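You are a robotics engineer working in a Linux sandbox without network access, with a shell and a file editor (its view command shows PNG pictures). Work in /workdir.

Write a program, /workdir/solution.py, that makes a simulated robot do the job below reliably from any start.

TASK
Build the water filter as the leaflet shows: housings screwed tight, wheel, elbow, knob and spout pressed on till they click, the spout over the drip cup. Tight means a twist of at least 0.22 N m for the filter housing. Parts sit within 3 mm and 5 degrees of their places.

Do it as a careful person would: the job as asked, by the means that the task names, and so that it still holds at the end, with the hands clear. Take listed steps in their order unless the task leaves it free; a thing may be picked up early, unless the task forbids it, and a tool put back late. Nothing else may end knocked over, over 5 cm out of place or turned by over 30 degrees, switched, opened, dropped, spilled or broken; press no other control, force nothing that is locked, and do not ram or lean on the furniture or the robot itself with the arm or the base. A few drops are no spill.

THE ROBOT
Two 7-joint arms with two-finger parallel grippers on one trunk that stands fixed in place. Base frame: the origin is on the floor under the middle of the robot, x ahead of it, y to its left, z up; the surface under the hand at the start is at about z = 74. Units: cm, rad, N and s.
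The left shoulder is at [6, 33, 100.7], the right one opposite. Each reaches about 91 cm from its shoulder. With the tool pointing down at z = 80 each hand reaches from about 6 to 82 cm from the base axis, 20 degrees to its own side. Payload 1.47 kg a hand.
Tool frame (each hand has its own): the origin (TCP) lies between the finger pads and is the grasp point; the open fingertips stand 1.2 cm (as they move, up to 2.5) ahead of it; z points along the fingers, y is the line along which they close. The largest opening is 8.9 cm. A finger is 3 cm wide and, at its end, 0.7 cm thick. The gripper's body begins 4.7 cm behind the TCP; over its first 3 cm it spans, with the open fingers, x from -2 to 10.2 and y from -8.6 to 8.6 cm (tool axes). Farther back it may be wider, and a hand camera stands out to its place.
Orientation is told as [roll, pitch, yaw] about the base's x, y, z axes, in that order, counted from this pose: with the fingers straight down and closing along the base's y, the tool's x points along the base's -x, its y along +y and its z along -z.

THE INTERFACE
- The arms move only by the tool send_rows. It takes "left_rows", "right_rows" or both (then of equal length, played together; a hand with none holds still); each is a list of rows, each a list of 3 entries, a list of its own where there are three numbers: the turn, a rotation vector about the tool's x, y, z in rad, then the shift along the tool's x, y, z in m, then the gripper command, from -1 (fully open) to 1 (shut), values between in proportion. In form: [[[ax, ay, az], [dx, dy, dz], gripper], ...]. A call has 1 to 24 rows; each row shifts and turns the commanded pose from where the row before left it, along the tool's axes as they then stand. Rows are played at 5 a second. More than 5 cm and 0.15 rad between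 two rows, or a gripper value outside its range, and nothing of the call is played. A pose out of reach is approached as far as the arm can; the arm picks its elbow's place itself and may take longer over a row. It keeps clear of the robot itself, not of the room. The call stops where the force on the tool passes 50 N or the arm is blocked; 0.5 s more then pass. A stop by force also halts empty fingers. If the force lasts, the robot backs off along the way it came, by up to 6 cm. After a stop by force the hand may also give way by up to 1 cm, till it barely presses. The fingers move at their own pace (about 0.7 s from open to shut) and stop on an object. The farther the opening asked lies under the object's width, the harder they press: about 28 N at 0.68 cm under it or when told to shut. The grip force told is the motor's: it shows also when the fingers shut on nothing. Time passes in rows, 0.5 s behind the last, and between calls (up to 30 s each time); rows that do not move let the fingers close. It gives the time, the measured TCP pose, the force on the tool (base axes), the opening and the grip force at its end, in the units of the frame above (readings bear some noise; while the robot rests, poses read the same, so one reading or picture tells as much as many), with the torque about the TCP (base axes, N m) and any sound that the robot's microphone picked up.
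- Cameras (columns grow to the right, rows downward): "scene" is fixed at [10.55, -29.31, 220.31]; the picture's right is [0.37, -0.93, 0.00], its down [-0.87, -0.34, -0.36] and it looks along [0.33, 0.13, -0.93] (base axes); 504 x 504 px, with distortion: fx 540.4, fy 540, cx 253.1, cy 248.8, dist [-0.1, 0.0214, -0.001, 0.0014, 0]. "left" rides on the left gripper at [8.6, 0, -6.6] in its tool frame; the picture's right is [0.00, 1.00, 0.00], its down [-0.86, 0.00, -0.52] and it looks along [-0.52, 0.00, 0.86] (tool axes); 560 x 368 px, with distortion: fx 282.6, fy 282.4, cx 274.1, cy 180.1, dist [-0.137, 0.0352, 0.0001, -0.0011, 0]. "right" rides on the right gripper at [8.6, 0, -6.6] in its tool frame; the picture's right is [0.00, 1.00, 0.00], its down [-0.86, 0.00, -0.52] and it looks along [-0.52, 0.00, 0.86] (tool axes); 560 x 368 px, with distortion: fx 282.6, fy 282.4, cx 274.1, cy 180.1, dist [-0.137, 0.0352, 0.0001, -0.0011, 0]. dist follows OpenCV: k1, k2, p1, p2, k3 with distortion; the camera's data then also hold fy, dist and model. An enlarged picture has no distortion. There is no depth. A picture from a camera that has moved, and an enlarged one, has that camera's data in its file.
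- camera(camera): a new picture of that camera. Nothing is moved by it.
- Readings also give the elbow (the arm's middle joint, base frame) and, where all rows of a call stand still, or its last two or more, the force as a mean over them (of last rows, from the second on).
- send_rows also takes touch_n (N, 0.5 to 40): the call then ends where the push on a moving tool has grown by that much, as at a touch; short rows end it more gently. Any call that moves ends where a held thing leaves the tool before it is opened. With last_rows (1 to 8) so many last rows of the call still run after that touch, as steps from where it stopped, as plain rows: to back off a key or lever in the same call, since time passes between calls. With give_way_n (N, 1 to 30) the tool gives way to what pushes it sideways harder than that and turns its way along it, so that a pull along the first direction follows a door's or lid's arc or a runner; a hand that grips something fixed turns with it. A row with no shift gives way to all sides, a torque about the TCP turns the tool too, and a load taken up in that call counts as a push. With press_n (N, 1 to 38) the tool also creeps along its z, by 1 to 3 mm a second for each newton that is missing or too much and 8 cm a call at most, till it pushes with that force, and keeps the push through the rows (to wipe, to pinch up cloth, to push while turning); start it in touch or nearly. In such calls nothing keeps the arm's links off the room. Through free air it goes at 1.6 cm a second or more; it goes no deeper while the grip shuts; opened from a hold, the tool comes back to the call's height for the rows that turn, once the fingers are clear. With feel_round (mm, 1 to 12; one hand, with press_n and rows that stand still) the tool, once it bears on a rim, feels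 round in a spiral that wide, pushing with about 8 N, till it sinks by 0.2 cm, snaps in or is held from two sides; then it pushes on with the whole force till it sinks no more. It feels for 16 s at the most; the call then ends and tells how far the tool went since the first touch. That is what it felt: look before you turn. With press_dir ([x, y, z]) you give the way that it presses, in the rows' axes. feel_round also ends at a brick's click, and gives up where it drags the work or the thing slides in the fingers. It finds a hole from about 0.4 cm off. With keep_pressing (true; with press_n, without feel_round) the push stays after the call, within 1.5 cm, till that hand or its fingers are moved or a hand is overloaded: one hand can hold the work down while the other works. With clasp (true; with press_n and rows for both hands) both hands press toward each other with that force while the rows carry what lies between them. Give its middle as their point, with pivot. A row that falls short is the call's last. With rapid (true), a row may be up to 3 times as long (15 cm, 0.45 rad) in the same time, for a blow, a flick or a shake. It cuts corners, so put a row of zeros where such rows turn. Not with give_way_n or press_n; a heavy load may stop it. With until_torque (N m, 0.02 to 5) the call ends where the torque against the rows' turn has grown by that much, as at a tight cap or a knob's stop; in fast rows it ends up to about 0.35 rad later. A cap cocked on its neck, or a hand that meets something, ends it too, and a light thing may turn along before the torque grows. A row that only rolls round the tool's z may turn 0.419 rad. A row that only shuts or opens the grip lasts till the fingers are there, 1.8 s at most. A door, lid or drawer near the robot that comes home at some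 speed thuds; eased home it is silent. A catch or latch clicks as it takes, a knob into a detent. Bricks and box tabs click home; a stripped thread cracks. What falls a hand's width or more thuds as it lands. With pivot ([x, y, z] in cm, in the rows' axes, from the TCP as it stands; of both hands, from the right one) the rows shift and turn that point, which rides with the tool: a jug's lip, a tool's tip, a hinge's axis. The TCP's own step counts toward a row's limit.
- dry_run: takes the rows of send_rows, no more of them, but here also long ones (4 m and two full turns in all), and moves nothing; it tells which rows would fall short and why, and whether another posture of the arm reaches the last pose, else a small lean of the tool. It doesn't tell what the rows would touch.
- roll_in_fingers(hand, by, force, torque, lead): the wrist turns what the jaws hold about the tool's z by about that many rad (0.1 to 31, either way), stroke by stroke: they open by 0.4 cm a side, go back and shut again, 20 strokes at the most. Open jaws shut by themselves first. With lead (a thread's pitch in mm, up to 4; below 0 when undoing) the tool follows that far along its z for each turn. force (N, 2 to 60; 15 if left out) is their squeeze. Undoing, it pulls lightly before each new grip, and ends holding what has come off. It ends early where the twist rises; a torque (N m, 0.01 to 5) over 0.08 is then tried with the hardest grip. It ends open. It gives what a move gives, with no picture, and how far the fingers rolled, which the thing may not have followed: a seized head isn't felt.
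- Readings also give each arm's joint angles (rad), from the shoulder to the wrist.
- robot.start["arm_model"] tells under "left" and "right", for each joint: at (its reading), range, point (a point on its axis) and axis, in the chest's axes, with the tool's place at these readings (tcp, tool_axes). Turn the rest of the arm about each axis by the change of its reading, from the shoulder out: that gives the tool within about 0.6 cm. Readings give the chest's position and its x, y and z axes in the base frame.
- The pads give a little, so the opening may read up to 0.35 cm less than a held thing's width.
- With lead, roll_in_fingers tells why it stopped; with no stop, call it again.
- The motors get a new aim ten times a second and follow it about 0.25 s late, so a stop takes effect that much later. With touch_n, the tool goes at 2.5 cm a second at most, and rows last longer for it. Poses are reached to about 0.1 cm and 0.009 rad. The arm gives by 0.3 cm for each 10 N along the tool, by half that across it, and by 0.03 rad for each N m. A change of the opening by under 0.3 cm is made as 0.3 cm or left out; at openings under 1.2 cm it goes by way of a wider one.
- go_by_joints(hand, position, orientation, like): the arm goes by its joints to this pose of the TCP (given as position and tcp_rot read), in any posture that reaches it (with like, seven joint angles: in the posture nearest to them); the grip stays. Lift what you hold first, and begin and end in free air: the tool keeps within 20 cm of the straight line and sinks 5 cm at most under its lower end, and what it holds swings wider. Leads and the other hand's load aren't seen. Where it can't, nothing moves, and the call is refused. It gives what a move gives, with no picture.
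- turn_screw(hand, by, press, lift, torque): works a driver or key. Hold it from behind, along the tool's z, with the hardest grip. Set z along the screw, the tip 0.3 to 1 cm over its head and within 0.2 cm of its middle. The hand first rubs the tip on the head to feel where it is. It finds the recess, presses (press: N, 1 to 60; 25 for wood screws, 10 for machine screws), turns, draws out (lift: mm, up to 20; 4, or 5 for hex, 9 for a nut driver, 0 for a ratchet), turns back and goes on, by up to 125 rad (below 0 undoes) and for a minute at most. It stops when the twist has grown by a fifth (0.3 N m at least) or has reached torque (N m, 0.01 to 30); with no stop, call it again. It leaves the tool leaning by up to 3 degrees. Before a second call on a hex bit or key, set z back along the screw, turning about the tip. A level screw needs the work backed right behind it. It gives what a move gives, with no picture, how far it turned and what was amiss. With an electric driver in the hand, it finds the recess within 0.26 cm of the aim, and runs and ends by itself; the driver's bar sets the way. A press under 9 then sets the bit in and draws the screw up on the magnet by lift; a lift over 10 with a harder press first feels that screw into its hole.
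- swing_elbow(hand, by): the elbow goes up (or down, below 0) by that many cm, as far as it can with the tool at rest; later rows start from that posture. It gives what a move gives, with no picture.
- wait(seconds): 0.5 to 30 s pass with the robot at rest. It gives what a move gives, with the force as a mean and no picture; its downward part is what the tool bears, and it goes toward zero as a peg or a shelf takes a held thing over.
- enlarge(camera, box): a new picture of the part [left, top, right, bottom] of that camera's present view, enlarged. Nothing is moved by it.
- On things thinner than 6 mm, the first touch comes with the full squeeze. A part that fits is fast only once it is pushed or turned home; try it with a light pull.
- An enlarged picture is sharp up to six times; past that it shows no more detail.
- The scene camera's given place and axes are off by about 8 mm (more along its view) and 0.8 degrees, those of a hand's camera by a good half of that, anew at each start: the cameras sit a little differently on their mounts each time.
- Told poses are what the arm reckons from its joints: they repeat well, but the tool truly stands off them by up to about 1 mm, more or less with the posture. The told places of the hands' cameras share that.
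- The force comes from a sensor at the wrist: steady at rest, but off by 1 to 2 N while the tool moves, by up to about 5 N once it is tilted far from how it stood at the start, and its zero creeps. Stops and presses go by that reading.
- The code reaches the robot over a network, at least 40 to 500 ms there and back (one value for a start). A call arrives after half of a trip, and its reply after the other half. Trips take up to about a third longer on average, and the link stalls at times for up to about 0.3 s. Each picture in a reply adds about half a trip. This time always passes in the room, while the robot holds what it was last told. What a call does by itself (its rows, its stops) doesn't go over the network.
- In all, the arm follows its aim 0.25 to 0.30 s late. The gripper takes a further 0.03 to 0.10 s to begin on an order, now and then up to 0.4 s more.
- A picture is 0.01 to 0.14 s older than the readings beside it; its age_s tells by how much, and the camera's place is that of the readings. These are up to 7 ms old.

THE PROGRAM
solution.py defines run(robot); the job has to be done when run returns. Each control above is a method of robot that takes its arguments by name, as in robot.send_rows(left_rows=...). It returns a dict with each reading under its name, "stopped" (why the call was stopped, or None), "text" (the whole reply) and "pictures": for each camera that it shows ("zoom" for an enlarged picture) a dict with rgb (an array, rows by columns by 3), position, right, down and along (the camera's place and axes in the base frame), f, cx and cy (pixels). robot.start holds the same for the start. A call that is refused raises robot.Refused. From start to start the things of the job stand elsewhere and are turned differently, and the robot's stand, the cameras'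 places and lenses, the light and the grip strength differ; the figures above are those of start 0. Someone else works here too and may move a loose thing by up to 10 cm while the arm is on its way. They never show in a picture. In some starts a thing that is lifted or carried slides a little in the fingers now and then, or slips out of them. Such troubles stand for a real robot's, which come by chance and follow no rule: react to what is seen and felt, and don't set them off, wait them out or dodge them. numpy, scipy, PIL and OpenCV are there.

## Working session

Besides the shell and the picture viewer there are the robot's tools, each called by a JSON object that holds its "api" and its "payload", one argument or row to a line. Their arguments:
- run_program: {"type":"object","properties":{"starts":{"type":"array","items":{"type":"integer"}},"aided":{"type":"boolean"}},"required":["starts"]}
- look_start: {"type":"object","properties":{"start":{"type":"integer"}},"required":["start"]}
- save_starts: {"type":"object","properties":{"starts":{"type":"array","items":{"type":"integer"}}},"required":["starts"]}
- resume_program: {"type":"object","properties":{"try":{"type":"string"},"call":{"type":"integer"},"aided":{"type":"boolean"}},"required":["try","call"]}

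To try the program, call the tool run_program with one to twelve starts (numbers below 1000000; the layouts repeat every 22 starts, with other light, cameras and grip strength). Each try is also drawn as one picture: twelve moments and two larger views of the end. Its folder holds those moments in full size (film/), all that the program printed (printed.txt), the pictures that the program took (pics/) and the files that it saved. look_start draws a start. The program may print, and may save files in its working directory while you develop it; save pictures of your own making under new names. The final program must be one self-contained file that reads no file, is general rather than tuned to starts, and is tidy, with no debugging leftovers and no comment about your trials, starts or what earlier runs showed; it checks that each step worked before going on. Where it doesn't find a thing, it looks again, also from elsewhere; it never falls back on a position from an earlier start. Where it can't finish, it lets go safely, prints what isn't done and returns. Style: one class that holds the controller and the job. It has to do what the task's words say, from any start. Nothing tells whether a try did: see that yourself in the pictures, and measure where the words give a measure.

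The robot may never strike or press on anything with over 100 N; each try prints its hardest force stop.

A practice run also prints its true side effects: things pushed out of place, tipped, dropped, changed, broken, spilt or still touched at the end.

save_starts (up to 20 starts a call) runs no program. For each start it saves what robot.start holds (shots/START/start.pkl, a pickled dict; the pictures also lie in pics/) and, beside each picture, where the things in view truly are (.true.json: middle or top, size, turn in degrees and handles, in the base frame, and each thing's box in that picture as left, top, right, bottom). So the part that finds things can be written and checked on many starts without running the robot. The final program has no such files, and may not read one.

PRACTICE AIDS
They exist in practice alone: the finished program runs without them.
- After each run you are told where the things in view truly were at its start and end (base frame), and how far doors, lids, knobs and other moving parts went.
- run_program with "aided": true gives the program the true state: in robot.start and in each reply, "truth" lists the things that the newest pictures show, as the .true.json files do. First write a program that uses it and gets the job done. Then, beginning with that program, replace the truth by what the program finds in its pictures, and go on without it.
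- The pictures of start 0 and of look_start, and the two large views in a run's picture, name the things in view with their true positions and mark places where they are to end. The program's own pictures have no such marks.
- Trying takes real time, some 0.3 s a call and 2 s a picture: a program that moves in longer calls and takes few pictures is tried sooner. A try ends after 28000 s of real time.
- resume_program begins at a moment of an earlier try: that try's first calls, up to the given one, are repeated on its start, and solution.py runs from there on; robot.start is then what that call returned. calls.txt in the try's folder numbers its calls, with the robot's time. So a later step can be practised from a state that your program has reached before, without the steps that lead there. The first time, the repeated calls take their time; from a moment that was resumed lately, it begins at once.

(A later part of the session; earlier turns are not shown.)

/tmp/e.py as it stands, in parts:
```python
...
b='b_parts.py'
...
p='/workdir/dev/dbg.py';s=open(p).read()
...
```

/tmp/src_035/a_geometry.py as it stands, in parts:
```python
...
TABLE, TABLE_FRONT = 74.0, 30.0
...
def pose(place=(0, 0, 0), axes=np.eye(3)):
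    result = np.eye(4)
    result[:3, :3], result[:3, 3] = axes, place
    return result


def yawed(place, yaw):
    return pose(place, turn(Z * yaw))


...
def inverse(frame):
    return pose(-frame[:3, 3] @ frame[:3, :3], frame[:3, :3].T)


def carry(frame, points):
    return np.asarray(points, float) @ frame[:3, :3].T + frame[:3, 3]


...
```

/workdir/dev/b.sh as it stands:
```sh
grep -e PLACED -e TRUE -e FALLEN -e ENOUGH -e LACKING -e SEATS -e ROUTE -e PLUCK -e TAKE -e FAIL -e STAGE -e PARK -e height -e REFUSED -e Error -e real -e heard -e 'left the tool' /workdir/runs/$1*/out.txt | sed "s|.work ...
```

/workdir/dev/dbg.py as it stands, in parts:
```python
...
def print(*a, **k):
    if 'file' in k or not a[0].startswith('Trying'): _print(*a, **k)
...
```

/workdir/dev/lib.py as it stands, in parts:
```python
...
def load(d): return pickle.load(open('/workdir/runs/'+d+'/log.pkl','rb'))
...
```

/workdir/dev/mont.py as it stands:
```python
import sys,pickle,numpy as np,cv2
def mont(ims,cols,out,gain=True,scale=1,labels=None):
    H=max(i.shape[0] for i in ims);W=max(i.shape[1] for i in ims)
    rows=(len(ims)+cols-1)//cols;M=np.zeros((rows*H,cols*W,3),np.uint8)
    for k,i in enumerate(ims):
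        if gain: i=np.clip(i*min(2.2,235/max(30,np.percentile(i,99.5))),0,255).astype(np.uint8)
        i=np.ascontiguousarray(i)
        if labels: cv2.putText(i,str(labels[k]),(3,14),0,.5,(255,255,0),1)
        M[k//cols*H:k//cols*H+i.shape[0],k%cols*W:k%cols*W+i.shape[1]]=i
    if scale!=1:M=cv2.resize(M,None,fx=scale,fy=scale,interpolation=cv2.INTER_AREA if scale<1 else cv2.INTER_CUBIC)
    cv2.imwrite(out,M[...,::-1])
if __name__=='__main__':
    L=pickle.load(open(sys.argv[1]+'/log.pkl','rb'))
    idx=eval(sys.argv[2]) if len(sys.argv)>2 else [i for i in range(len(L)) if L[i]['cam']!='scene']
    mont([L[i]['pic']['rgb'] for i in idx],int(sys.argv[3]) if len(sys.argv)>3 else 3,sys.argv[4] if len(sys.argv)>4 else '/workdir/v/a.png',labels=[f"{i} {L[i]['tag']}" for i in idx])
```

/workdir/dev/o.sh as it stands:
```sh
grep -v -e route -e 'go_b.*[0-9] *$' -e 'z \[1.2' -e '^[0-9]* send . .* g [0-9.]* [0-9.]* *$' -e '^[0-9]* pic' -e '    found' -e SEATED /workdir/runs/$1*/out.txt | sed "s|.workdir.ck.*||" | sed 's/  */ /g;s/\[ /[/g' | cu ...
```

```bash
cd /workdir; for n in 26 27 39 29 30 31 32 33; do echo == $n; grep -e FAILURE -e ENOUGH -e ROUTE -e Error -e real -e PLUCK -e PARK runs/035_start$n/out.txt | sed 's/  */ /g' | tr '\n' ';'; echo; done; sh dev/b.sh 035_start39 190 | tail -48
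```

```text
== 26
 ROUTE left 519; ROUTE right 4150; PARK 10.7 9; real 858 s, cpu 85 s, sim 1223 s;
== 27
 ROUTE left 6953; ROUTE right 4300; PARK 7.7 9; PLUCK elbow 10.2; PARK 2.2 25; real 946 s, cpu 91 s, sim 1408 s;
== 39
 ROUTE left 3403; ROUTE right 17876; FAILURE the filter housing did not come up; FAILURE no hand can get at the filter housing; FAILURE no hand can get at the filter housing; FAILURE no hand can get at the filter housing; FAILURE no hand can get at the filter housing; FAILURE no hand can get at the filter housing; FAILURE no hand can get at the filter housing; FAILURE no hand can get at the filter housing; ENOUGH; real 701 s, cpu 106 s, sim 1005 s;
== 29
 FAILURE the right arm was stopped on its way; FAILURE the fingers did not close on the knob; FAILURE the right arm was stopped on its way; FAILURE the left arm was stopped on its way; PARK 5.3 10; FAILURE the spout did not come up; FAILURE the fingers caught on the spout; ROUTE right 1337; FAILURE the fingers did not close on the spout; FAILURE the fingers did not close on the spout; ENOUGH; real 1153 s, cpu 190 s, sim 1694 s;
== 30
 FAILURE the right arm was stopped on its way; PARK 16.7 11; PARK 23.5 3; real 910 s, cpu 79 s, sim 1303 s;
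== 31
 ROUTE left 33872; ROUTE right 4329; real 904 s, cpu 84 s, sim 1338 s;
== 32
 ROUTE left 26451; ROUTE right 1884; FAILURE the fingers did not close on the knob; FAILURE the spout did not click; ROUTE right 1329; FAILURE the fingers did not close on the spout; FAILURE the spout did not come up; real 1225 s, cpu 150 s, sim 1533 s;
== 33
 ROUTE right 19107; FAILURE the fingers caught on the sealing ring; FAILURE the fingers met something on their way to the cartridge cap; real 901 s, cpu 90 s, sim 1305 s;
 TRUE [-2.6 0.65 10.1 ] z [9. 11.2] tilt 0 yaw 100.0
 TAKE cartridge cap right cost 1.8 lean 15 w 1.38 [64.14 -48.96 74. ]
 height [-0.02 0.01 -0.01]
 PLACED cartridge cap [5.85 0.59 8.75] tilt 0.3 yaw 0.0 0.74
 TRUE [5.7 0.55 10.1 ] z [9. 11.2] tilt 0 yaw 38.0
 TAKE filter housing left cost 4.2 lean 0 w 5.5 [61.41 22.05 76.75]
 height [0.03 -0.09 -0.02]
 PLACED filter housing [-10.8 0.61 3.96] tilt 0.4 yaw 165.0 0.72
 TAKE filter housing left cost 0.1 lean 0 w 5.5 [65.58 2.4 77.96]
 PLACED filter housing [-10.76 0.54 3.23] tilt 0.6 yaw 0.0 0.58
 TAKE filter housing left cost 9.4 lean 30 w 5.38 [85.38 26.53 76.75]
323 send l {'touch_n': 15} p [85.07 31.84 84.99] F [0.5 0.3 0.3] M [-0.05 0.1 -0.02] g 0.0 17.8 heard: thud stopped in row 5 (left hand): the held thing left the tool heard: thud
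 FAILURE the filter housing did not come up
 FALLEN filter housing [97.21 26.01 76.75] tilt 90.0 0.64 flat True reach 14
 TRUE ([91.3, 26.0, 76.7], 90) ([80.4, 10.1, 76.7], 90) ([97.3, 26.0, 76.7], 90)
 FALLEN filter housing [97.26 26.04 76.75] tilt 90.0 0.75 flat True reach 3
 TRUE ([91.3, 26.0, 76.7], 90) ([80.4, 10.1, 76.7], 90) ([97.3, 26.0, 76.7], 90)
 STAGE filter housing 7.4 [47.57 3.64 77. ]
 TAKE filter housing left cost 5.0 lean 15 w 5.38 [75.09 9.48 76.75]
 height [0.06 -0.02 -0.07]
 TAKE filter housing left cost 2.5 lean 60 w 5.5 [47.7 3.55 76.75]
 height [-0.04 0.04 -0.03]
 PLACED filter housing [-2.34 0.6 3.85] tilt 0.8 yaw 0.0 0.59
 TRUE [-2.5 0.55 9.3 ] z [3.9 14.7] tilt 0 yaw 181.0
 TAKE filter housing right cost 0.1 lean 1 w 5.5 [65.49 -5.99 77.85]
 PLACED filter housing [-2.49 0.59 3.3 ] tilt 0.3 yaw -0.0 0.63
 TRUE [-2.5 0.65 8.7 ] z [3.3 14.1] tilt 0 yaw 170.0
 FAILURE no hand can get at the filter housing
 FALLEN filter housing [97.25 25.99 76.75] tilt 90.0 0.74 flat True reach 3
 TRUE ([65.5, -5.9, 86.5], 0) ([65.5, -6.0, 82.7], 0) ([97.3, 26.0, 76.7], 90)
 FAILURE no hand can get at the filter housing
 FALLEN filter housing [97.28 26.03 76.75] tilt 90.0 0.73 flat True reach 3
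 TRUE ([65.5, -5.9, 86.5], 0) ([65.5, -6.0, 82.7], 0) ([97.3, 26.0, 76.7], 90)
 FAILURE no hand can get at the filter housing
 FALLEN filter housing [97.27 25.96 76.75] tilt 90.0 0.75 flat True reach 3
 TRUE ([65.5, -5.9, 86.5], 0) ([65.5, -6.0, 82.7], 0) ([97.3, 26.0, 76.7], 90)
 FAILURE no hand can get at the filter housing
 FALLEN filter housing [97.27 25.99 76.75] tilt 90.0 0.74 flat True reach 3
 TRUE ([65.5, -5.9, 86.5], 0) ([65.5, -6.0, 82.7], 0) ([97.3, 26.0, 76.7], 90)
 FAILURE no hand can get at the filter housing
 FALLEN filter housing [97.31 26. 76.75] tilt 90.0 0.75 flat True reach 3
 TRUE ([65.5, -5.9, 86.5], 0) ([65.5, -6.0, 82.7], 0) ([97.3, 26.0, 76.7], 90)
 FAILURE no hand can get at the filter housing
 FALLEN filter housing [97.28 25.98 76.75] tilt 90.0 0.73 flat True reach 3
 TRUE ([65.5, -5.9, 86.5], 0) ([65.5, -6.0, 82.7], 0) ([97.3, 26.0, 76.7], 90)
 FAILURE no hand can get at the filter housing
 ENOUGH
 real 701 s, cpu 106 s, sim 1005 s
```

```bash
cd /workdir; for n in 29 30; do grep -B5 "arm was stopped" runs/035_start$n/out.txt | sed 's/  */ /g;s/\[ /[/g' | cut -c1-330; done; for n in 29 32; do sh dev/o.sh 035_start$n 200 | grep -B4 -A8 "close on the knob"; done
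```

```text
380 send r {'touch_n': 6} p [40.97 -21.52 76.99] F [-0.9 -0.8 0. ] M [0.1 -0.14 0. ] g 4.67 0.1 
381 send r p [40.96 -21.53 76.98] F [-0.8 -0.5 0.1] M [0.07 -0.13 0. ] g 2.4 28.0 
382 send r {'touch_n': 15} p [41.02 -21.55 83.99] F [-0.5 -0.6 0. ] M [0.08 -0.09 0. ] g 2.4 27.7 
 route right 60
383 go_b r p [47.56 -20.75 85.07] F [3.9 0. 0.3] M [0.03 0.35 -0.01] g 0.0 20.4 stopped (right hand): the held thing left the tool
 FAILURE the right arm was stopped on its way
--
422 send r {'touch_n': 6} p [52.75 -26.99 77.48] F [-1.2 -1.4 -0.1] M [0.16 -0.17 0.13] g 4.67 0.0 
423 send r p [52.73 -27.02 77.47] F [-0.9 -1.3 -0.5] M [0.11 -0.15 0.1 ] g 2.35 27.6 
424 send r {'touch_n': 15} p [52.7 -27.08 84.44] F [-1. -1.3 -0.9] M [0.1 -0.16 0.1 ] g 2.35 27.8 
 route right 56
425 go_b r p [46.15 -2.8 81.4 ] F [-3.6 1.8 -0.4] M [-0.08 -0.3 0.14] g 0.0 20.6 stopped (right hand): the held thing left the tool
 FAILURE the right arm was stopped on its way
--
REFUSED go_by_joints go_by_joints was refused (it found no way there; nothing moved)
 by rows [0.93 0.92 -0.01 1.04 -0.34 1.59 2.46] [0.54 0.6 0. 1.69 0.39 1.25 -2.54] [44.66 0.19 80.64] [-0. 0.52 0.26]
448 send l p [46.51 -5.14 81.73] F [-0.4 -0.5 0.4] M [0.05 -0.06 -0.05] g 2.35 27.7 
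449 send l p [46.26 -4.77 81.45] F [-0.6 -0.5 0.5] M [0.05 -0.09 -0.06] g 0.0 21.8 stopped in row 3 (left hand): the held thing left the tool
 by rows [0.48 0.83 0.43 1.31 -0.31 1.48 0.47]
 FAILURE the left arm was stopped on its way
REFUSED go_by_joints go_by_joints was refused (it found no way there; nothing moved)
 by rows [0.8 1.03 -0.33 0.86 -0.38 1.76 2.28] [1.2 0.94 -0.05 0.91 -1.32 2.2 1.92] [47.89 5.83 108.87] [1.57 1.57 -2.64]
385 send r p [51.49 2.39 104.52] F [1.1 -0.7 -0.1] M [0.01 0.03 -0.09] g 3.33 28.2 right hand out of reach, approached as far as the arm can: row 22 (row 22: the arm would meet the other arm; short by 1.3 cm and 0.035 rad)
386 send r p [51.48 2.4 104.53] F [1.1 -0.7 -0.2] M [0. 0.03 -0.09] g 3.33 27.7 right hand out of reach, approached as far as the arm can: row 1 (row 1: the arm would meet the other arm; short by 1.3 cm and 0.035 rad)
 by rows [1.51 1.72 -2.06 0.96 0.48 1.83 1.28]
 FAILURE the right arm was stopped on its way
 TRUE
 STAGE knob 50.1 [44. -0. 76.28]
 TAKE knob left cost 2.1 lean 0 w 2.34 [48.06 -19.35 76.03]
 refit knob [0.01 -0.14 0. ] 0.77
 FAILURE the fingers did not close on the knob
 refit base [-0. 0. 0.] 0.69
 refit wheel [-0.03 -0.03 0. ] 0.84
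 refit drip cup [-0.02 0.01 0. ] 0.81
 refit drip grid [-0.04 -0.03 0. ] 0.76
 refit spout collar [0.01 -0.13 0. ] 0.85
 refit elbow [-0.13 -0.15 0. ] 0.56
 refit spout [-0.04 0.17 0. ] 0.57
 FALLEN knob [52.94 -27.66 74.91] tilt 180.0 0.82 flat True reach 14
 TRUE [-2.46 0.53 14.1 ] z [12.7 15.5] tilt 0 yaw 180.0
 CHECKPOINT top bar call 329 t 813.8 
 TAKE knob left cost 1.5 lean 15 w 2.34 [59.62 -16.22 74. ]
 refit knob [0.03 0.05 0. ] 0.8
 FAILURE the fingers did not close on the knob
 refit base [-0.01 -0.02 0. ] 0.71
 refit wheel [-0.03 0.07 0. ] 0.86
 refit drip cup [-0.03 0.11 0. ] 0.74
 refit drip grid [-0.02 0.14 0. ] 0.71
 refit spout collar [-0.02 0.11 0. ] 0.84
 refit elbow [-0.05 0.15 0. ] 0.53
 FALLEN knob [65.59 -16.28 75.12] tilt 0.0 0.78 flat True reach 14
 TRUE
```

```bash
cd /workdir; grep -n "CROSSING" src/*.py | cut -c1-150; sh dev/o.sh 035_start32 250 | awk '/TAKE spout [rl]/{f=1} f' | grep -v -e refit -e '^ TRUE' | head -60
```

```text
src/a_geometry.py:22:CROSSING = 20
src/d_planning.py:213:    return ((np.abs(tools[..., 2, 1]) < 0.6) & (tools[..., 2, 2] < 0.1) & (arm.side * tools[..., 1, 3] > -CROSSING)
src/e_robot.py:144:            total = costs + 2 * (1 + tools[:, 2, 2]) + BLOCKED * ((arm.side * tools[:, 1, 3] < -CROSSING) | (tools[:, 0, 3] < 25))
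 TAKE spout right cost 6.7 lean 15 w 1.2 [69.68 -44.07 74.6 ]
 load [0.02 -0.02 -0. ] [0. -0. 0.] 0.38
 load [0. -0.18 -0. ] [0.02 0. 0. ] 0.36
 load [0.15 -0.12 0.58] [0.01 -0. 0. ] 0.21
 off [-0.09 -0.01 -4.67]
 load [-0.02 -0.02 0. ] [0. -0. 0.] 0.29
 load [0.08 -0.18 0.01] [0.02 0.01 0. ] 0.36
 load [0.19 -0.15 0.57] [0.01 0. 0. ] 0.23
 off [0.27 0.01 -2.28]
510 send r {'touch_n': 5} p [36.38 -4.46 89.14] F [-2.2 0.6 1.3] M [-0.11 -0.27 0.09] g 1.21 27.4 stopped in row 5 (right hand): TOUCH
 height [-0.06 0. 1.79]
511 send r {'press_n': 8, 'feel_round': 3} p [36.31 -4.3 89.05] F [-1.8 0. 8.9] M [-0.37 -0.35 0.1 ] g 1.21 27.8 the right tool went since the first touch: [-0.08, 0.13, -0.1]
 height 1.7073496257142295
 load [0.04 0.03 -0. ] [-0. 0. -0.] 0.32
 load [-0.32 0.28 0.13] [-0.03 -0.03 -0.02] 0.54
 load [0.05 0.24 0.62] [-0.02 -0.01 -0.02] 0.41
 off [0.03 0.17 -2.96]
 load [-0.13 0. 0.01] [-0. -0. -0.] 0.65
 load [-0.23 0.04 0.08] [-0. -0.02 0. ] 0.8
 load [0.17 0. 0.58] [-0. 0. 0.] 0.82
 off [-0.09 0. -1.71]
517 send r {'touch_n': 5} p [36.45 -4.33 89.1 ] F [-2.1 0.1 0.2] M [-0.04 -0.3 0.1 ] g 1.21 28.2 stopped in row 9 (right hand): TOUCH
 height [-0.04 0.05 1.08]
518 send r {'press_n': 8, 'feel_round': 4} p [36.93 -4.73 87.32] F [-2.2 0.6 1.2] M [-0.12 -0.28 0.1 ] g 1.21 27.9 the right tool went since the first touch: [0.43, -0.45, -1.74] stopped in row 3 (right hand): it sank and bears again, or is held from
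 height -0.6536474422697864
 FAILURE the spout did not click
 ROUTE right 1329
 load [-0.04 0.02 0. ] [-0. -0. -0.] 0.24
 load [-0.06 0.15 0.07] [-0.01 -0.01 -0.02] 0.34
 load [0.23 0.18 0.57] [-0.02 0. -0.02] 0.42
 height [-0.07 0.07 -0.81]
 FALLEN spout [36.36 -0.32 84.32] tilt 16.0 0.3 flat False reach 14
 FALLEN spout [72.25 -40. 76.7 ] tilt 111.0 0.72 flat False reach 3
 STAGE spout 28.7 [38.91 -12.4 75.55]
 TAKE spout right cost 12.9 lean 22 w 1.2 [70.39 -48.46 78.54]
 FAILURE the fingers did not close on the spout
 FALLEN spout [72.11 -40.09 76.32] tilt 113.0 0.76 flat False reach 14
 FALLEN spout [72.27 -40.07 76.26] tilt 113.0 0.75 flat False reach 3
 STAGE spout 27.4 [48.6 23.09 75.55]
 TAKE spout right cost 11.0 lean 15 w 1.2 [70.28 -48.33 78.78]
 load [-0.28 0.01 0.07] [-0. -0.01 0. ] 0.7
 load [-0.21 -0.06 0.1 ] [-0.06 -0.01 0.01] 0.81
 load [-0.04 0.09 -0.09] [0.07 0. -0.01] 0.69
577 send r {'touch_n': 5} p [49.78 9.42 76.88] F [-1.7 0.5 1.2] M [-0.11 -0.3 0.08] g 1.21 27.8 stopped in row 7 (right hand): TOUCH
 height [-0.02 0.07 0. ]
 TAKE spout left cost 16.4 lean 15 w 1.2 [48.55 23.2 75.3 ]
REFUSED go_by_joints go_by_joints was refused (it found no way there; nothing moved)
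 by rows [0.42 -0.05 0.05 2.51 -0.42 0.66 -1.51] [1.4 0.34 -0. 1.76 -1.03 1.68 2.5 ] [35.13 -8.43 102.28] [0.61 1.09 -1.92]
 by rows [1.16 0.35 0.29 1.76 -1.1 1.75 2.53]
 load [0.23 -0.01 -0.11] [-0.01 -0.01 0. ] 0.47
 load [-0.06 -0.12 -0.55] [-0.01 -0.06 0.02] 0.57
 load [-0.12 -0.06 -0.51] [-0. -0.07 0.01] 0.57
 off [0.47 0.4 -4.36]
 load [0.12 -0.02 0.06] [0. 0.01 0. ] 0.63
 load [0.03 -0. -0.12] [0.01 -0.02 -0. ] 0.6
 load [-0.08 -0.05 -0.17] [0.01 -0.03 0. ] 0.62
 off [-0.11 -0.15 -2.15]
598 send l {'touch_n': 5} p [34.91 -6.84 86.14] F [0.5 0.8 1.2] M [-0.07 0.09 0.03] g 1.21 27.6 stopped in row 3 (left hand): TOUCH
 height [0.04 -0.02 2.03]
599 send l {'press_n': 8, 'feel_round': 3} p [34.75 -7.04 85.82] F [-0.7 1.2 8.7] M [0.08 -0.13 -0.01] g 1.21 28.0 the left tool went since the first touch: [-0.16, -0.17, -0.32]
```

```bash
cd /workdir; sh dev/o.sh 035_start32 250 | awk '/^599 send/{f=1} f' | grep -v -e refit -e '^ TRUE' | head -40; for n in 26 27 30 31 33 29; do echo == $n;  sh dev/o.sh 035_start$n 200 | tac | sed '/TAKE spout [rl]/q' | tac | grep -v -e 'refit' -e TRUE -e CHECK -e real| sed 's/\] \[[^]]*\] \([0-9.]*\)$/] \1/;s/ M \[[^]]*\]//' | tr '\n' ';' | cut -c1-1200; echo; done
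```

```text
599 send l {'press_n': 8, 'feel_round': 3} p [34.75 -7.04 85.82] F [-0.7 1.2 8.7] M [0.08 -0.13 -0.01] g 1.21 28.0 the left tool went since the first touch: [-0.16, -0.17, -0.32]
 height 1.720979762108854
 load [-0.03 0. 0.03] [0. 0. 0.] 0.6
 load [0.01 0.21 0.2 ] [0.03 0.01 -0.03] 0.61
 load [-0.23 0.02 0.11] [0.03 -0.01 -0.01] 0.58
 off [-0.08 0.14 -2.68]
 load [-0.01 0. -0.05] [-0. -0.01 -0. ] 0.66
 load [0.02 0.04 -0.06] [0.01 -0.01 -0.01] 0.61
 load [-0.12 -0.05 -0. ] [0.01 -0.01 0. ] 0.59
 off [0.05 0.1 -2. ]
605 send l {'touch_n': 5} p [34.66 -6.8 85.8 ] F [0.5 0.7 0.9] M [-0.07 0.08 0.01] g 1.21 28.0 stopped in row 4 (left hand): TOUCH
 height [-0.04 0.03 1.65]
606 send l {'press_n': 8, 'feel_round': 4} p [34.71 -7.23 85.48] F [0.1 0.4 8.3] M [0.02 -0.06 -0.02] g 1.21 27.8 the left tool went since the first touch: [0.04, -0.38, -0.33]
 height 1.3505849332513833
 load [-0.01 0.02 -0.03] [0. -0. -0.] 0.59
 load [0.13 -0.01 0.4 ] [0.04 0.03 -0.01] 0.63
 load [0. 0. 0.24] [0.02 0.01 -0. ] 0.57
 off [-0.25 -0.06 -2.78]
 load [0.03 0.02 -0.03] [-0. -0. -0.] 0.7
 load [0.04 -0.01 0.03] [0.02 -0. -0. ] 0.65
 load [-0.05 -0.01 -0.01] [0. -0.01 0. ] 0.64
 off [0.16 0.02 -1.99]
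612 send l {'touch_n': 5} p [34.59 -6.91 85.56] F [0.6 0.9 1.1] M [-0.09 0.07 -0.05] g 1.21 27.3 stopped in row 6 (left hand): TOUCH
 height [0.07 -0.01 1.43]
613 send l {'press_n': 8, 'feel_round': 5} p [35.06 -7.14 85.19] F [-1.1 1.7 9.1] M [0.13 0. -0.03] g 1.21 27.6 the left tool went since the first touch: [0.49, -0.18, -0.33]
 height 1.0755340951834853
 load [0.43 0. -0.01] [0. -0. 0.] 0.6
 load [0.4 -0.07 -0.21] [0.02 -0.03 0. ] 0.59
 load [-0.71 -0.09 0.48] [0.02 0.03 0. ] 0.34
 off [-0.59 0. -3.17]
 load [0.08 -0.02 0.02] [0. 0. 0.] 0.65
 load [0.09 0.04 0.02] [0.02 -0.01 -0.01] 0.64
 load [-0.04 -0.12 0.02] [0.01 -0.01 0.01] 0.55
 off [0.05 0.09 -2.03]
619 send l {'touch_n': 5} p [34.37 -6.91 85.22] F [0.6 0.9 0.6] M [-0.07 0.08 -0.04] g 1.21 27.8 stopped in row 6 (left hand): TOUCH
 height [0.01 0.04 1.6 ]
620 send l {'press_n': 8, 'feel_round': 5} p [34.66 -6.97 84.85] F [0.6 0.8 0.3] M [-0.07 0.07 -0.04] g 0.0 20.3 the left tool went since the first touch: [0.27, -0.03, -0.35] stopped in row 3 (left hand): the held thing left the tool
 height 1.238349280724023
 FAILURE the spout did not come up
 FALLEN spout [35.47 -1.9 86.39] tilt 32.0 0.66 flat False reach 14
== 26
 TAKE spout right cost 1.9 lean 15 w 1.2 [71.41 -42.62 74.65]; load [-0.02 0.06 0. ] 0.77; load [-0.08 0.05 0.04] 0.74; load [-0.39 0.05 0.52] 0.7; off [0.05 0.06 -4.59]; load [-0.08 -0.06 0.01] 0.73; load [-0.14 -0.08 0.03] 0.7; load [-0.5 -0.06 0.57] 0.66; off [-0.12 -0.02 -2.32];541 send r {'touch_n': 5} p [67.83 -16.67 87.49] F [0.2 0.9 0.2] g 1.19 28.5 stopped in row 13 (right hand): TOUCH; height [-0.07 0. 0.21];543 send r {'press_n': 22} p [68.09 -16.68 87.3 ] F [-6.6 -1.7 21.5] g 1.19 27.9 heard: snap heard: snap; PLACED spout [13.63 1.86 2.39] tilt 0.6 yaw -0.2 0.74;

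== 27
 TAKE spout right cost 1.3 lean 0 w 1.2 [71.95 -39.74 74.64]; load [0.06 -0.03 -0.01] 0.75; load [0.07 -0.03 -0.07] 0.73; load [-0.28 -0.05 0.52] 0.69; off [-0.12 0.17 -4.64]; load [-0.05 0. 0. ] 0.74; load [-0.15 0.01 0.05] 0.72; load [-0.48 -0. 0.62] 0.66; off [-0.02 -0.08 -2.35];545 send r {'touch_n': 5} p [34.12 -3.82 88.56] F [0. 0.6 -0.6] g 1.19 22.9 stopped in row 6 (right hand): TOUCH; height [0.07 0.05 1.65];546 send r {'press_n': 8, 'feel_round': 3} p [34.02 -3.82 87. ] F [1.9 -4.1 9.3] g 1.19 22.6 the right tool went since the first touch: [-0.11, 0.03, -0.1]; height 0.09183529764467835;547 send r {'press_n': 16} p [34.1 -3.96 86.83] F [1.6 -8.3 14.3] g 1.19 22.8 heard: snap heard: snap; PLACED spout [13.49 1.89 2.82] tilt 0.8 yaw 0.4 0.59;

== 30
 TAKE spout right cost 7.6 lean 15 w 1.2 [70.5 -42.75 74.57]; load [0.1 -0. -0.01] 0.7; load [0.02 -0.02 0.04] 0.69; load [-0.39 -0.06 0.62] 0.68; off [0.02 -0.29 -4.68]; load [-0.11 0.01 -0. ] 0.68; load [-0.24 -0.03 0.03] 0.68; load [-0.67 -0.07 0.63] 0.68; off [-0.12 0.15 -2.3 ];565 send r {'touch_n': 5} p [65.42 4.94 88.74] F [0.1 -0.1 0.3] g 1.22 27.3 stopped in row 7 (right hand): TOUCH; height [-0.03 -0.12 1.53];566 send r {'press_n': 8, 'feel_round': 3} p [65.53 5.18 87.28] F [-2.7 -1.5 8.1] g 1.22 27.9 the right tool went since the first touch: [0.12, 0.12, -0.04]; height 0.07208397313380033;568 send r {'press_n': 22} p [65.53 5.22 87.13] F [-11. -6. 21.3] g 1.22 27.4 heard: snap heard: snap; PLACED spout [13.59 1.91 2.76] tilt 0.5 yaw -0.4 0.79;

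== 31
 TAKE spout right cost 6.5 lean 15 w 1.2 [69.68 -43.85 74.6 ]; load [-0.05 -0.01 -0. ] 0.13; load [-0.13 -0.04 0.05] 0.04; load [0.23 -0.05 0.55] 0.16; off [0.17 0.08 -4.09]; load [0.02 -0.02 -0. ] 0.18; load [0.14 -0.01 -0.06] 0.14; load [0.2 0.09 0.57] [-0.01 0. -0.01] -0.06; off [0.03 0.1 -2.24];540 send r {'touch_n': 5} p [65.52 -17.33 89.05] F [-1.9 0. 1.1] g 1.19 25.8 stopped in row 9 (right hand): TOUCH; height [0.02 0.04 1.23];541 send r {'press_n': 8, 'feel_round': 3} p [65.08 -17.22 87.4 ] F [-0.6 0.2 2. ] g 1.19 26.0 the right tool went since the first touch: [-0.44, 0.07, -1.67] stopped in row 3 (r; height -0.4169218972439239;543 send r {'press_n': 22} p [65.35 -17.35 87.19] F [-8.3 -5.5 22. ] g 1.19 25.9 heard: snap heard: snap; PLACED spout [13.67 2. 2.66] tilt 0.1 yaw -1.2 0.5;

== 33
 TAKE spout right cost 6.0 lean 15 w 1.2 [71.36 -47.39 74.6 ];REFUSED go_by_joints go_by_joints was refused (it found no way there; nothing moved); by rows [-0.13 0.72 0. 1.18 -0.28 1.22 -1.61] [0.6 0.58 0. 0.85 0.12 1.65 0.48] [55.89 4.61 110.74] [-0.14 -0. -3.01]; by rows [0.57 0.58 0.05 0.84 0.09 1.65 0.49]; load [0.01 -0.02 0.01] 0.51; load [-0.06 -0.06 0.03] 0.55; load [0.1 0.02 0.62] 0.41; off [0.03 -0.17 -4.62]; load [0.01 -0.02 0. ] 0.62; load [-0.08 -0.02 0.03] 0.52; load [0.03 0.07 0.51] 0.35; off [-0. 0.02 -2.34];590 send r {'touch_n': 5} p [55.88 4.67 87.38] F [-0.6 0.5 1. ] g 1.2 27.5 stopped in row 14 (right hand): TOUCH; height [-0.05 0.01 0.16];591 send r {'press_n': 16} p [55.86 4.7 87.23] F [-7.9 -4.2 14.9] g 1.2 28.0 heard: snap heard: snap; PLACED spout [13.78 1.99 2.62] tilt 1.3 yaw -0.1 0.75;

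== 29
 TAKE spout left cost 19.9 lean 15 w 1.2 [47.84 -10.39 75.3 ]; FAILURE the fingers did not close on the spout; ENOUGH;
```

```bash
cd /workdir; grep -e '^49[5-9] ' -e '^5[0-3][0-9] ' runs/035_start32/out.txt | sed 's/  */ /g;s/\[ /[/g' | cut -c1-150; cat dev/pv.py
```

```text
495 send r p [35.33 4.72 86.38] F [-0.9 0.2 0.3] M [-0.04 -0.13 0.02] g 3.56 0.0 
496 go_b r p [35.36 4.75 92.41] F [-0.9 0.3 0.3] M [-0.06 -0.13 0.02] g 3.56 0.1 
497 go_b r p [63.48 -41.81 105.86] F [-1.7 0.7 0.6] M [-0.1 -0.25 0.08] g 3.56 0.0 
498 go_b r p [69.28 -42.96 91.9 ] F [-1.3 0.3 0.4] M [-0.04 -0.2 0.08] g 3.56 0.0 
499 pic 112 right
500 send r {'touch_n': 12} p [69.3 -42.69 88.33] F [-1.5 0.5 0.5] M [-0.08 -0.22 0.07] g 3.56 0.1 
501 send r {'touch_n': 6} p [69.34 -42.83 85.01] F [-1.8 0.5 0.6] M [-0.07 -0.25 0.08] g 3.56 0.1 
502 send r p [69.35 -42.83 85.01] F [-1.5 0.7 0.8] M [-0.08 -0.29 0.09] g 1.21 27.9 
503 send r {'touch_n': 15} p [69.4 -42.8 92.03] F [-1.6 0.4 0.3] M [-0.05 -0.23 0.08] g 1.21 27.9 
504 go_b r p [36.42 -4.49 106. ] F [-1.7 0.5 0.3] M [-0.07 -0.24 0.09] g 1.21 28.1 
505 go_b r p [36.48 -4.5 91.99] F [-2. 0.3 0.5] M [-0.03 -0.29 0.11] g 1.21 28.2 
506 pic 113 right
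507 send r {'touch_n': 8} p [36.37 -4.45 89.62] F [-2. 0.7 0.4] M [-0.1 -0.29 0.1 ] g 1.21 27.7 
508 pic 114 right
509 send r {'touch_n': 8} p [36.37 -4.48 89.57] F [-2.2 0.9 0.4] M [-0.12 -0.32 0.1 ] g 1.21 27.8 
510 send r {'touch_n': 5} p [36.38 -4.46 89.14] F [-2.2 0.6 1.3] M [-0.11 -0.27 0.09] g 1.21 27.4 stopped in row 5 (right hand): TOUCH
511 send r {'press_n': 8, 'feel_round': 3} p [36.31 -4.3 89.05] F [-1.8 0. 8.9] M [-0.37 -0.35 0.1 ] g 1.21 27.8 the right tool went since the first t
512 send r {'touch_n': 15} p [36.12 -4.38 90.34] F [-2.1 0.8 0.2] M [-0.12 -0.31 0.1 ] g 1.21 28.1 
513 pic 115 right
514 send r {'touch_n': 8} p [36.5 -4.47 89.73] F [-1.9 0.4 0.5] M [-0.06 -0.27 0.09] g 1.21 28.1 
515 pic 116 right
516 send r {'touch_n': 8} p [36.38 -4.41 90.34] F [-1.8 0.3 0.2] M [-0.05 -0.25 0.09] g 1.21 28.5 
517 send r {'touch_n': 5} p [36.45 -4.33 89.1 ] F [-2.1 0.1 0.2] M [-0.04 -0.3 0.1 ] g 1.21 28.2 stopped in row 9 (right hand): TOUCH
518 send r {'press_n': 8, 'feel_round': 4} p [36.93 -4.73 87.32] F [-2.2 0.6 1.2] M [-0.12 -0.28 0.1 ] g 1.21 27.9 the right tool went since the first
519 send r {'press_n': 16} p [37. -4.51 87.3 ] F [-5. -2. 16.1] M [-0.55 -0.04 0.05] g 1.21 28.2 
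520 send r {'press_n': 22} p [37.01 -4.29 87.24] F [-6.3 0.1 21. ] M [-0.55 0.05 -0.01] g 1.21 28.0 
521 send r {'press_n': 28} p [37. -3.99 87.06] F [-7.5 3.1 26.4] M [-0.46 0.13 -0.08] g 1.21 27.5 
522 send r {'press_n': 36} p [37.11 -3.71 86.33] F [-6.2 5.8 29.2] M [-0.46 0.04 -0.01] g 1.21 27.5 
523 send r {'touch_n': 15} p [37.01 -4.63 88.61] F [-1.7 0.5 -0.2] M [-0.09 -0.25 0.09] g 1.21 28.5 
524 go_b r p [53.97 -40.07 113.03] F [-1.6 0.5 0.3] M [-0.09 -0.23 0.07] g 1.21 28.2 
525 go_b r p [69.29 -42.83 88.92] F [-1.8 0.7 0.1] M [-0.11 -0.27 0.08] g 1.21 27.6 
526 pic 117 right
527 send r {'touch_n': 8} p [69.3 -42.92 87.18] F [-2. 0.5 0. ] M [-0.08 -0.29 0.09] g 1.21 28.3 
528 send r {'touch_n': 5} p [69.26 -42.87 85.52] F [-1.9 0.6 0.3] M [-0.07 -0.24 0.07] g 1.21 28.0 
529 send r p [69.28 -42.86 85.57] F [-1.8 0.4 0.7] M [-0.05 -0.27 0.08] g 3.6 0.1 
530 send r {'touch_n': 6} p [69.36 -42.79 92.51] F [-1.5 0.4 0.5] M [-0.07 -0.22 0.07] g 3.6 0.1 
531 pic 118 right
532 send r {'touch_n': 15} p [69.39 -42.77 99.49] F [-1.6 0.4 0.4] M [-0.07 -0.22 0.07] g 3.6 0.1 
533 go_b r p [41.94 -3.65 98.33] F [-2. 0.4 0.3] M [-0.08 -0.28 0.05] g 3.6 0.1 
534 pic 119 right
535 go_b r p [44.15 3.29 96.5 ] F [-1.4 0.6 0.3] M [-0.1 -0.22 0.08] g 3.6 0.1 
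536 pic 120 right
537 go_b r p [47.98 -9.04 95.22] F [-0.9 1.4 0.1] M [-0.2 -0.12 0.12] g 3.6 0.0 
538 pic 121 right
539 go_b r p [66.34 -37.4 99.17] F [-1.9 0.6 0.5] M [-0.09 -0.29 0.1 ] g 3.6 0.0 
from lib import *
d=sorted(glob.glob('/workdir/runs/'+sys.argv[1]+'*'))[-1];L=pickle.load(open(d+'/log.pkl','rb'))['pics']
idx=eval(sys.argv[2]);cols=int(sys.argv[3]) if len(sys.argv)>3 else 3;mode=sys.argv[4] if len(sys.argv)>4 else ''
ims=[]
for i in idx:
    e=L[i]
    if e['tool'] is None or 'dist' not in e['pic'] or 'r' in mode: im=cv2.imdecode(e['pic']['rgb'],1)
    else:
        v=getview(e);items=[(STAND.shape if 'stand' in n else NEXT_KIT.shape if 'next' in n else kind_named(n).shape,f) for n,f in e['things']];v.blockers=items;im=draw(v,items,.25)
    if 'c' in mode: im=cv2.resize(im[90:350,135:415],None,fx=2,fy=2,interpolation=cv2.INTER_CUBIC)
    ims.append(im)
mont(ims,cols,'/workdir/v/a.png',labels=[i%len(L) for i in idx])
```

```bash
cd /workdir/dev; python pv.py 035_start32 "[112,113,114,116,117,118]" 3
```

```text
(no output)
```

View /workdir/v/a.png

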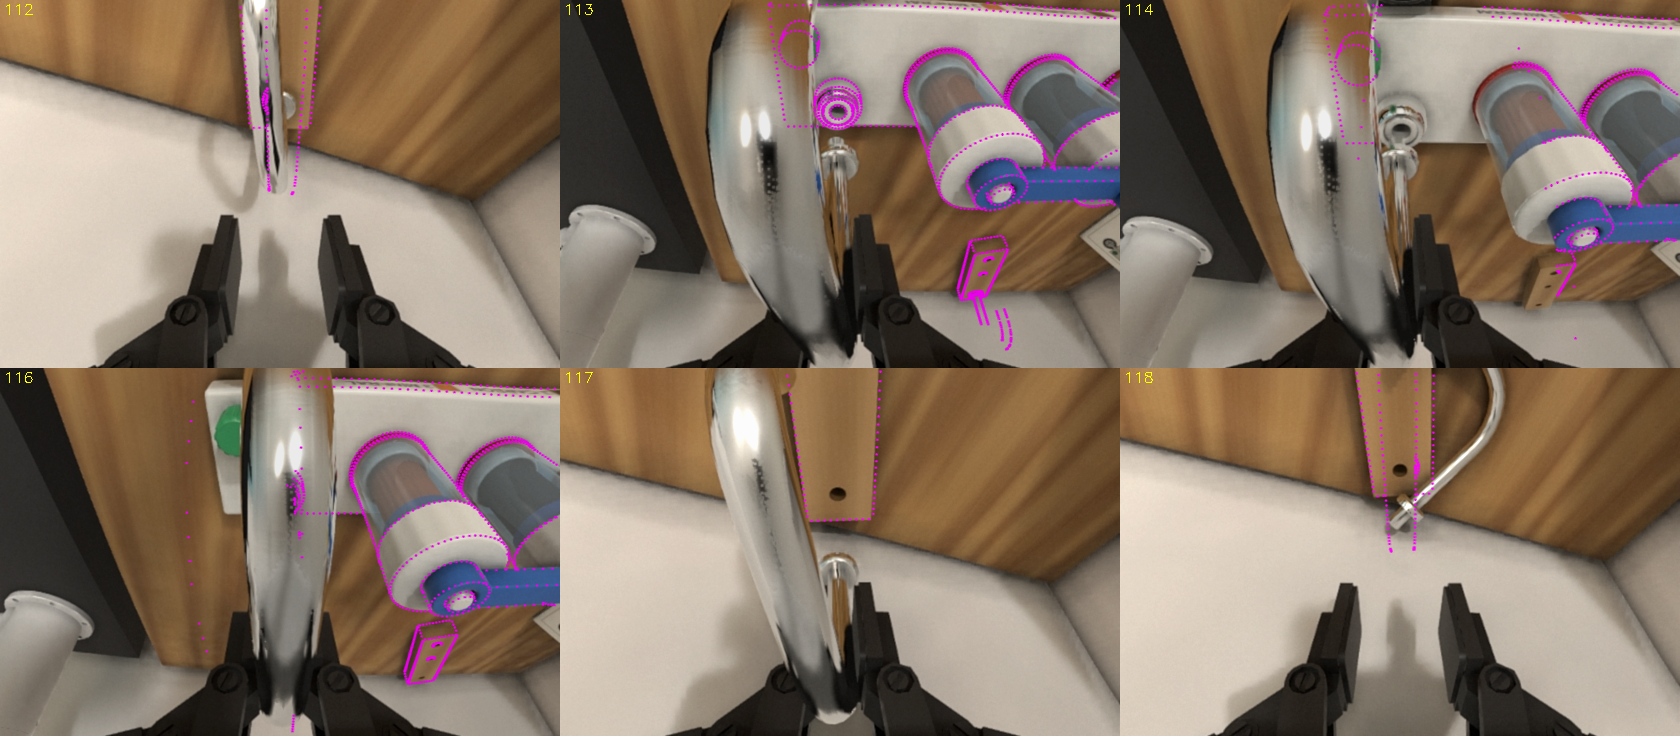

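```bash
cd /workdir; sh dev/o.sh 035_start29 170 | awk '/PARK/{f=1} f' | awk '/TAKE spout [rl]/{n++} n>=2' | grep -v -e '^ TRUE' -e 'refit [^s]' | sed 's/\] \[[^]]*\] \([0-9.]*\)$/] \1/;s/ M \[[^]]*\]//' | head -50; sh dev/o.sh 035_start33 200 | grep -B7 -A3 "fingers caught";  sh dev/o.sh 035_start33 200 | grep -B3 -A3 "fingers met"
```

```text
 TAKE spout right cost 1.6 lean 15 w 1.2 [71.58 -42.41 74.62]
 refit spout [-0.02 -0.01 0. ] 0.78
 load [-0.01 0.02 -0. ] 0.76
 load [-0.01 0.01 0. ] 0.72
 load [-0.31 0. 0.51] 0.7
 off [0.03 0.05 -4.58]
 load [-0.02 0.03 -0. ] 0.72
 load [-0.02 0.01 0.03] 0.68
 load [-0.32 0.02 0.54] 0.66
 off [0.07 -0.05 -2.33]
625 send r {'touch_n': 5} p [65.92 -18.62 88.96] F [-1.8 -0.8 0.2] g 1.19 27.6 stopped in row 6 (right hand): TOUCH
 height [-0.03 0.02 1.74]
626 send r {'press_n': 8, 'feel_round': 3} p [65.93 -18.63 87.41] F [-1.2 -0.5 0.6] g 1.19 28.3 the right tool went since the first touch: [-0.04, -0.
 height 0.22011895278696159
628 send r {'press_n': 22} p [66.09 -18.66 87.21] F [-12.2 -4.1 22.7] g 1.19 27.6 heard: snap heard: snap
 refit spout [-0.15 0.04 -0.59] 0.75
 PLACED spout [13.55 1.85 2.31] tilt 0.7 yaw 1.4 0.75
 TAKE spout right cost 0.1 lean 1 w 1.2 [67.02 -18.62 76.31]
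 refit spout [-0.14 0.01 0. ] 0.68
639 send r {'touch_n': 15} p [67.14 -18.41 88.05] F [-2.8 -1.4 17.2] g 1.19 27.8 heard: pop stopped in row 2 (right hand): TOUCH heard: pop
 FAILURE the spout did not come up
 FALLEN spout [59.04 -23.56 76.7 ] tilt 113.0 0.72 flat False reach 14
 FALLEN spout [59.03 -23.61 75.73] tilt 106.0 0.72 flat False reach 3
 TAKE spout right cost 18.6 lean 16 w 1.2 [66.68 -19.67 77.83]
 refit spout [-0. -0.14 0. ] 0.65
 load [0.03 0.02 -0.03] 0.2
 load [-0.17 -0.58 0.44] 0.27
 load [0.74 -0.22 0.55] 0.11
 off [-0.84 -0.1 -4.47]
 load [-0.05 -0.14 -0.02] 0.35
 load [-0.08 -0.36 0.07] 0.36
 load [0.44 -0.47 0.45] 0.28
 off [-0.29 0.11 -2.1 ]
667 send r {'touch_n': 5} p [65.53 -20.6 86.55] F [-0.5 0.9 0.8] g 1.49 27.9 stopped in row 11 (right hand): TOUCH
 height [-0.03 0.08 0.5 ]
668 send r {'press_n': 8, 'feel_round': 3} p [65.42 -20.8 85.94] F [0.4 -0.1 9.5] g 1.27 28.0 the right tool went since the first touch: [-0.13, -0.2
 height -0.09851899054676494
670 send r {'touch_n': 6} p [62.82 -23.9 85.83] F [-0.6 0.7 0.5] g 3.65 0.5 the right wrist leant on something, up to 20 N
671 send r {'touch_n': 6} p [62.59 -23.91 86.03] F [-0.5 0.9 0.3] g 3.65 0.4 the right wrist leant on something, up to 29 N stopped in row 1 (right h
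 FAILURE the fingers caught on the spout
672 send r {'touch_n': 15} p [63.2 -23.89 92.85] F [-1. 0.5 0.1] g 3.65 0.6 the right wrist leant on something, up to 29 N
 ROUTE right 1337
673 go_b r p [50.39 3.35 111.6 ] F [-0.6 0.8 0. ] g 3.65 0.8 the right wrist leant on something, up to 11 N
 FALLEN spout [69.21 -17.78 82.21] tilt 12.0 0.4 flat False reach 3
 refit spout [-0.08 0.02 0.22] 0.06
 refit spout [-0.27 0.17 -0.23] 0.31
 FALLEN spout [57.17 -12.58 75.29] tilt 90.0 0.44 flat True reach 14
 FALLEN spout [54.69 -4.95 75.3 ] tilt 90.0 0.72 flat True reach 3
 TAKE spout left cost 17.9 lean 15 w 1.2 [47.67 -10.36 75.3 ]
 refit spout [0.05 -0.08 0. ] 0.7
 refit base [-0.02 -0.01 0. ] 0.76
 load [-0.01 0. -0.01] [0. 0. 0.] 0.91
 load [-0. -0. -0.] [0.01 0. 0. ] 0.87
 load [-0.08 -0.02 0.08] [0.01 -0.01 0. ] 0.84
 off [-0.06 0.1 -0.63]
 height [0.01 0.02 0.07]
63 send r {'touch_n': 6} p [57.75 -19.73 81.63] F [0.2 -0.3 0. ] M [0.04 0.03 -0.01] g 1.48 0.0 stopped in row 1 (right hand): TOUCH
 FAILURE the fingers caught on the sealing ring
 FALLEN sealing ring [59.74 -19.54 77.92] tilt 19.0 0.92 flat False reach 3
 TRUE ([43.0, 30.2, 75.4], 0) ([45.1, 23.0, 75.4], 0) ([59.8, -19.5, 78.0], 20)
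 refit base [-0.07 -0.02 0. ] 0.73
 TAKE cartridge cap right cost 0.8 lean 0 w 1.38 [64.28 -34.23 74. ]
 refit cartridge cap [-0.03 -0.07 0. ] 0.8
258 send r {'touch_n': 6} p [64.33 -34.37 78.62] F [-0.4 0. 1.3] M [-0.02 -0.08 -0.02] g 3.75 0.1 stopped in row 6 (right hand): TOUCH
 FAILURE the fingers met something on their way to the cartridge cap
 FALLEN cartridge cap [65.47 -31.48 74.79] tilt 0.0 0.83 flat True reach 3
 TRUE ([58.8, -11.4, 84.1], 0) ([65.5, -31.5, 75.1], 0) ([59.6, -19.6, 84.1], 0)
 refit base [0.03 0. 0. ] 0.77
```

```bash
cd /workdir; grep -h -A1 "PLACED elbow \[-1[56]" runs/03[1-5]_start*/out.txt | grep -v -e '^--' -e SEATED -e send | sed 's/  */ /g;s/\[ /[/g;s/PLACED elbow//' | cut -c1-70 | tr '\n' ';'; echo; grep -h "PLACED top" runs/03[1-5]_start*/out.txt | awk '{print $(NF-1)}' | tr '\n' ' '; sed -n 14,28p src/a_geometry.py; grep -c leant runs/03[1-5]_start*/out.txt | grep -v ':0'
```

```text
  [-16.22 0.6 3.11] tilt 0.1 yaw 0.8 0.59;  [-16.24 0.6 3.04] tilt 0.2 yaw 0.1 0.65;  [-16.19 0.61 3.08] tilt 0.1 yaw 2.0 0.75;  [-16.22 0.62 3. ] tilt 0.2 yaw 0.2 0.58;  [-16.16 0.59 3.04] tilt 0.5 yaw 1.3 0.84;  [-16.17 0.59 2.99] tilt 0.5 yaw -0.9 0.86;  [-16.24 0.59 3.01] tilt 0.1 yaw -1.1 0.61;  [-16.15 0.57 3.04] tilt 0.7 yaw 1.2 0.86;  [-16.24 0.63 3.02] tilt 0.5 yaw -2.3 0.68;  [-16.22 0.65 3.03] tilt 0.5 yaw -0.8 0.67;  [-16.25 0.61 3.02] tilt 0.2 yaw -2.8 0.68;  [-16.23 0.62 3.02] tilt 0.3 yaw -2.1 0.66;  [-16.18 0.63 2.86] tilt 0.3 yaw 0.9 0.81;  [-16.26 0.63 3.03] tilt 0.3 yaw -2.3 0.74;  [-16.23 0.64 3.01] tilt 0.2 yaw -2.5 0.64;  [-16.24 0.66 3.03] tilt 0.6 yaw -2.2 0.67;  [-16.22 0.6 3. ] tilt 0.2 yaw -2.1 0.71;  [-16.26 0.62 3.08] tilt 0.3 yaw -1.8 0.64;  [-16.22 0.62 3.01] tilt 0.2 yaw -1.4 0.64;  [-16.26 0.58 2.96] tilt 0.6 yaw -1.1 0.75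;  [-16.26 0.6 2.97] tilt 0.1 yaw -3.5 0.7;
179.7 179.7 0.0 -0.1 0.0 -0.1 -180.0 -180.0 -0.2 -0.2 -179.9 -0.2 -0.3 180.0 -0.4 0.3 0.1 -0.2 -0.0 0.0 179.8 0.1 -179.8 -0.2 -0.1 0.1 0.1 import numpy as np
from scipy.spatial.transform import Rotation

X, Y, Z = np.eye(3)
TABLE, TABLE_FRONT = 74.0, 30.0
HANDS = ("left", "right")
FINGERS_DOWN = np.diag([-1.0, 1.0, -1.0])
WIDEST = 8.88
CROSSING = 20
STILL = (np.zeros(3), np.zeros(3))
EIGHTHS = np.arange(8) * np.pi / 4


# ---------------------------------------------------------------- poses

runs/032_start35/out.txt:1
runs/035_start29/out.txt:4
runs/035_start32/out.txt:2
```

```bash
cd /workdir/dev; cat > fin2.py <<'E'
from lib import *
for d in sorted(glob.glob('/workdir/runs/'+sys.argv[1])):
    try:L=pickle.load(open(d+'/log.pkl','rb'))
    except Exception: continue
    out={};b=None
    for e in L['pics']:
        for t in e['truth'] or []:
            if 'filter base' in t['name']:b=t
        for t in e['truth'] or []:
            if b and (t['name'].endswith('elbow') or t['name'].endswith('spout')):
                B=yawed((*b['centre'][:2],TABLE),np.radians(b['yaw']))@pose((0,3.55,0));p=carry(inverse(B),t['centre'])
                if np.linalg.norm(p[:2]-(-16.2,1.3))<2 or np.linalg.norm(p[:2]-(13.6,-3))<2:out[t['name'][-5:]]=(p.round(1).tolist(),(t['yaw']-b['yaw']+180)%360-180,t['tilt'])
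    ls=[l.split('yaw')[1].split()[0] for l in open(d+'/out.txt') if 'PLACED elbow [-1' in l or 'PLACED spout [' in l]
    if out:print(d[-11:],out,ls)
E
python fin2.py '03[1-5]*'; grep leant ../runs/032_start35/out.txt ../runs/035_start32/out.txt | cut -c1-220
```

```text
033_start38 {'elbow': ([-16.2, 1.4, 4.9], -4.0, 0)} ['-0.9', '-0.1']
../runs/032_start35/out.txt:57 send r  p [52.   -5.29 84.12] F [ 0.1 -0.7  0. ] M [ 0.02 -0.01 -0.03] g 1.41 27.6 the right forearm leant on something, up to 45 N hardest press of base, trunk or arm so far: 42 N stopped 
../runs/035_start32/out.txt:200 send r {'touch_n': 6} p [ 89.4  -42.18  78.29] F [-2.6  1.3 -0.1] M [-0.11 -0.2   0.11] g 3.76 0.1 the right wrist leant on something, up to 11 N
../runs/035_start32/out.txt:201 send r  p [ 89.28 -42.38  77.9 ] F [-2.7  2.3  2.7] M [-0.15 -0.2   0.07] g 1.4 27.7 the right wrist leant on something, up to 8 N
```

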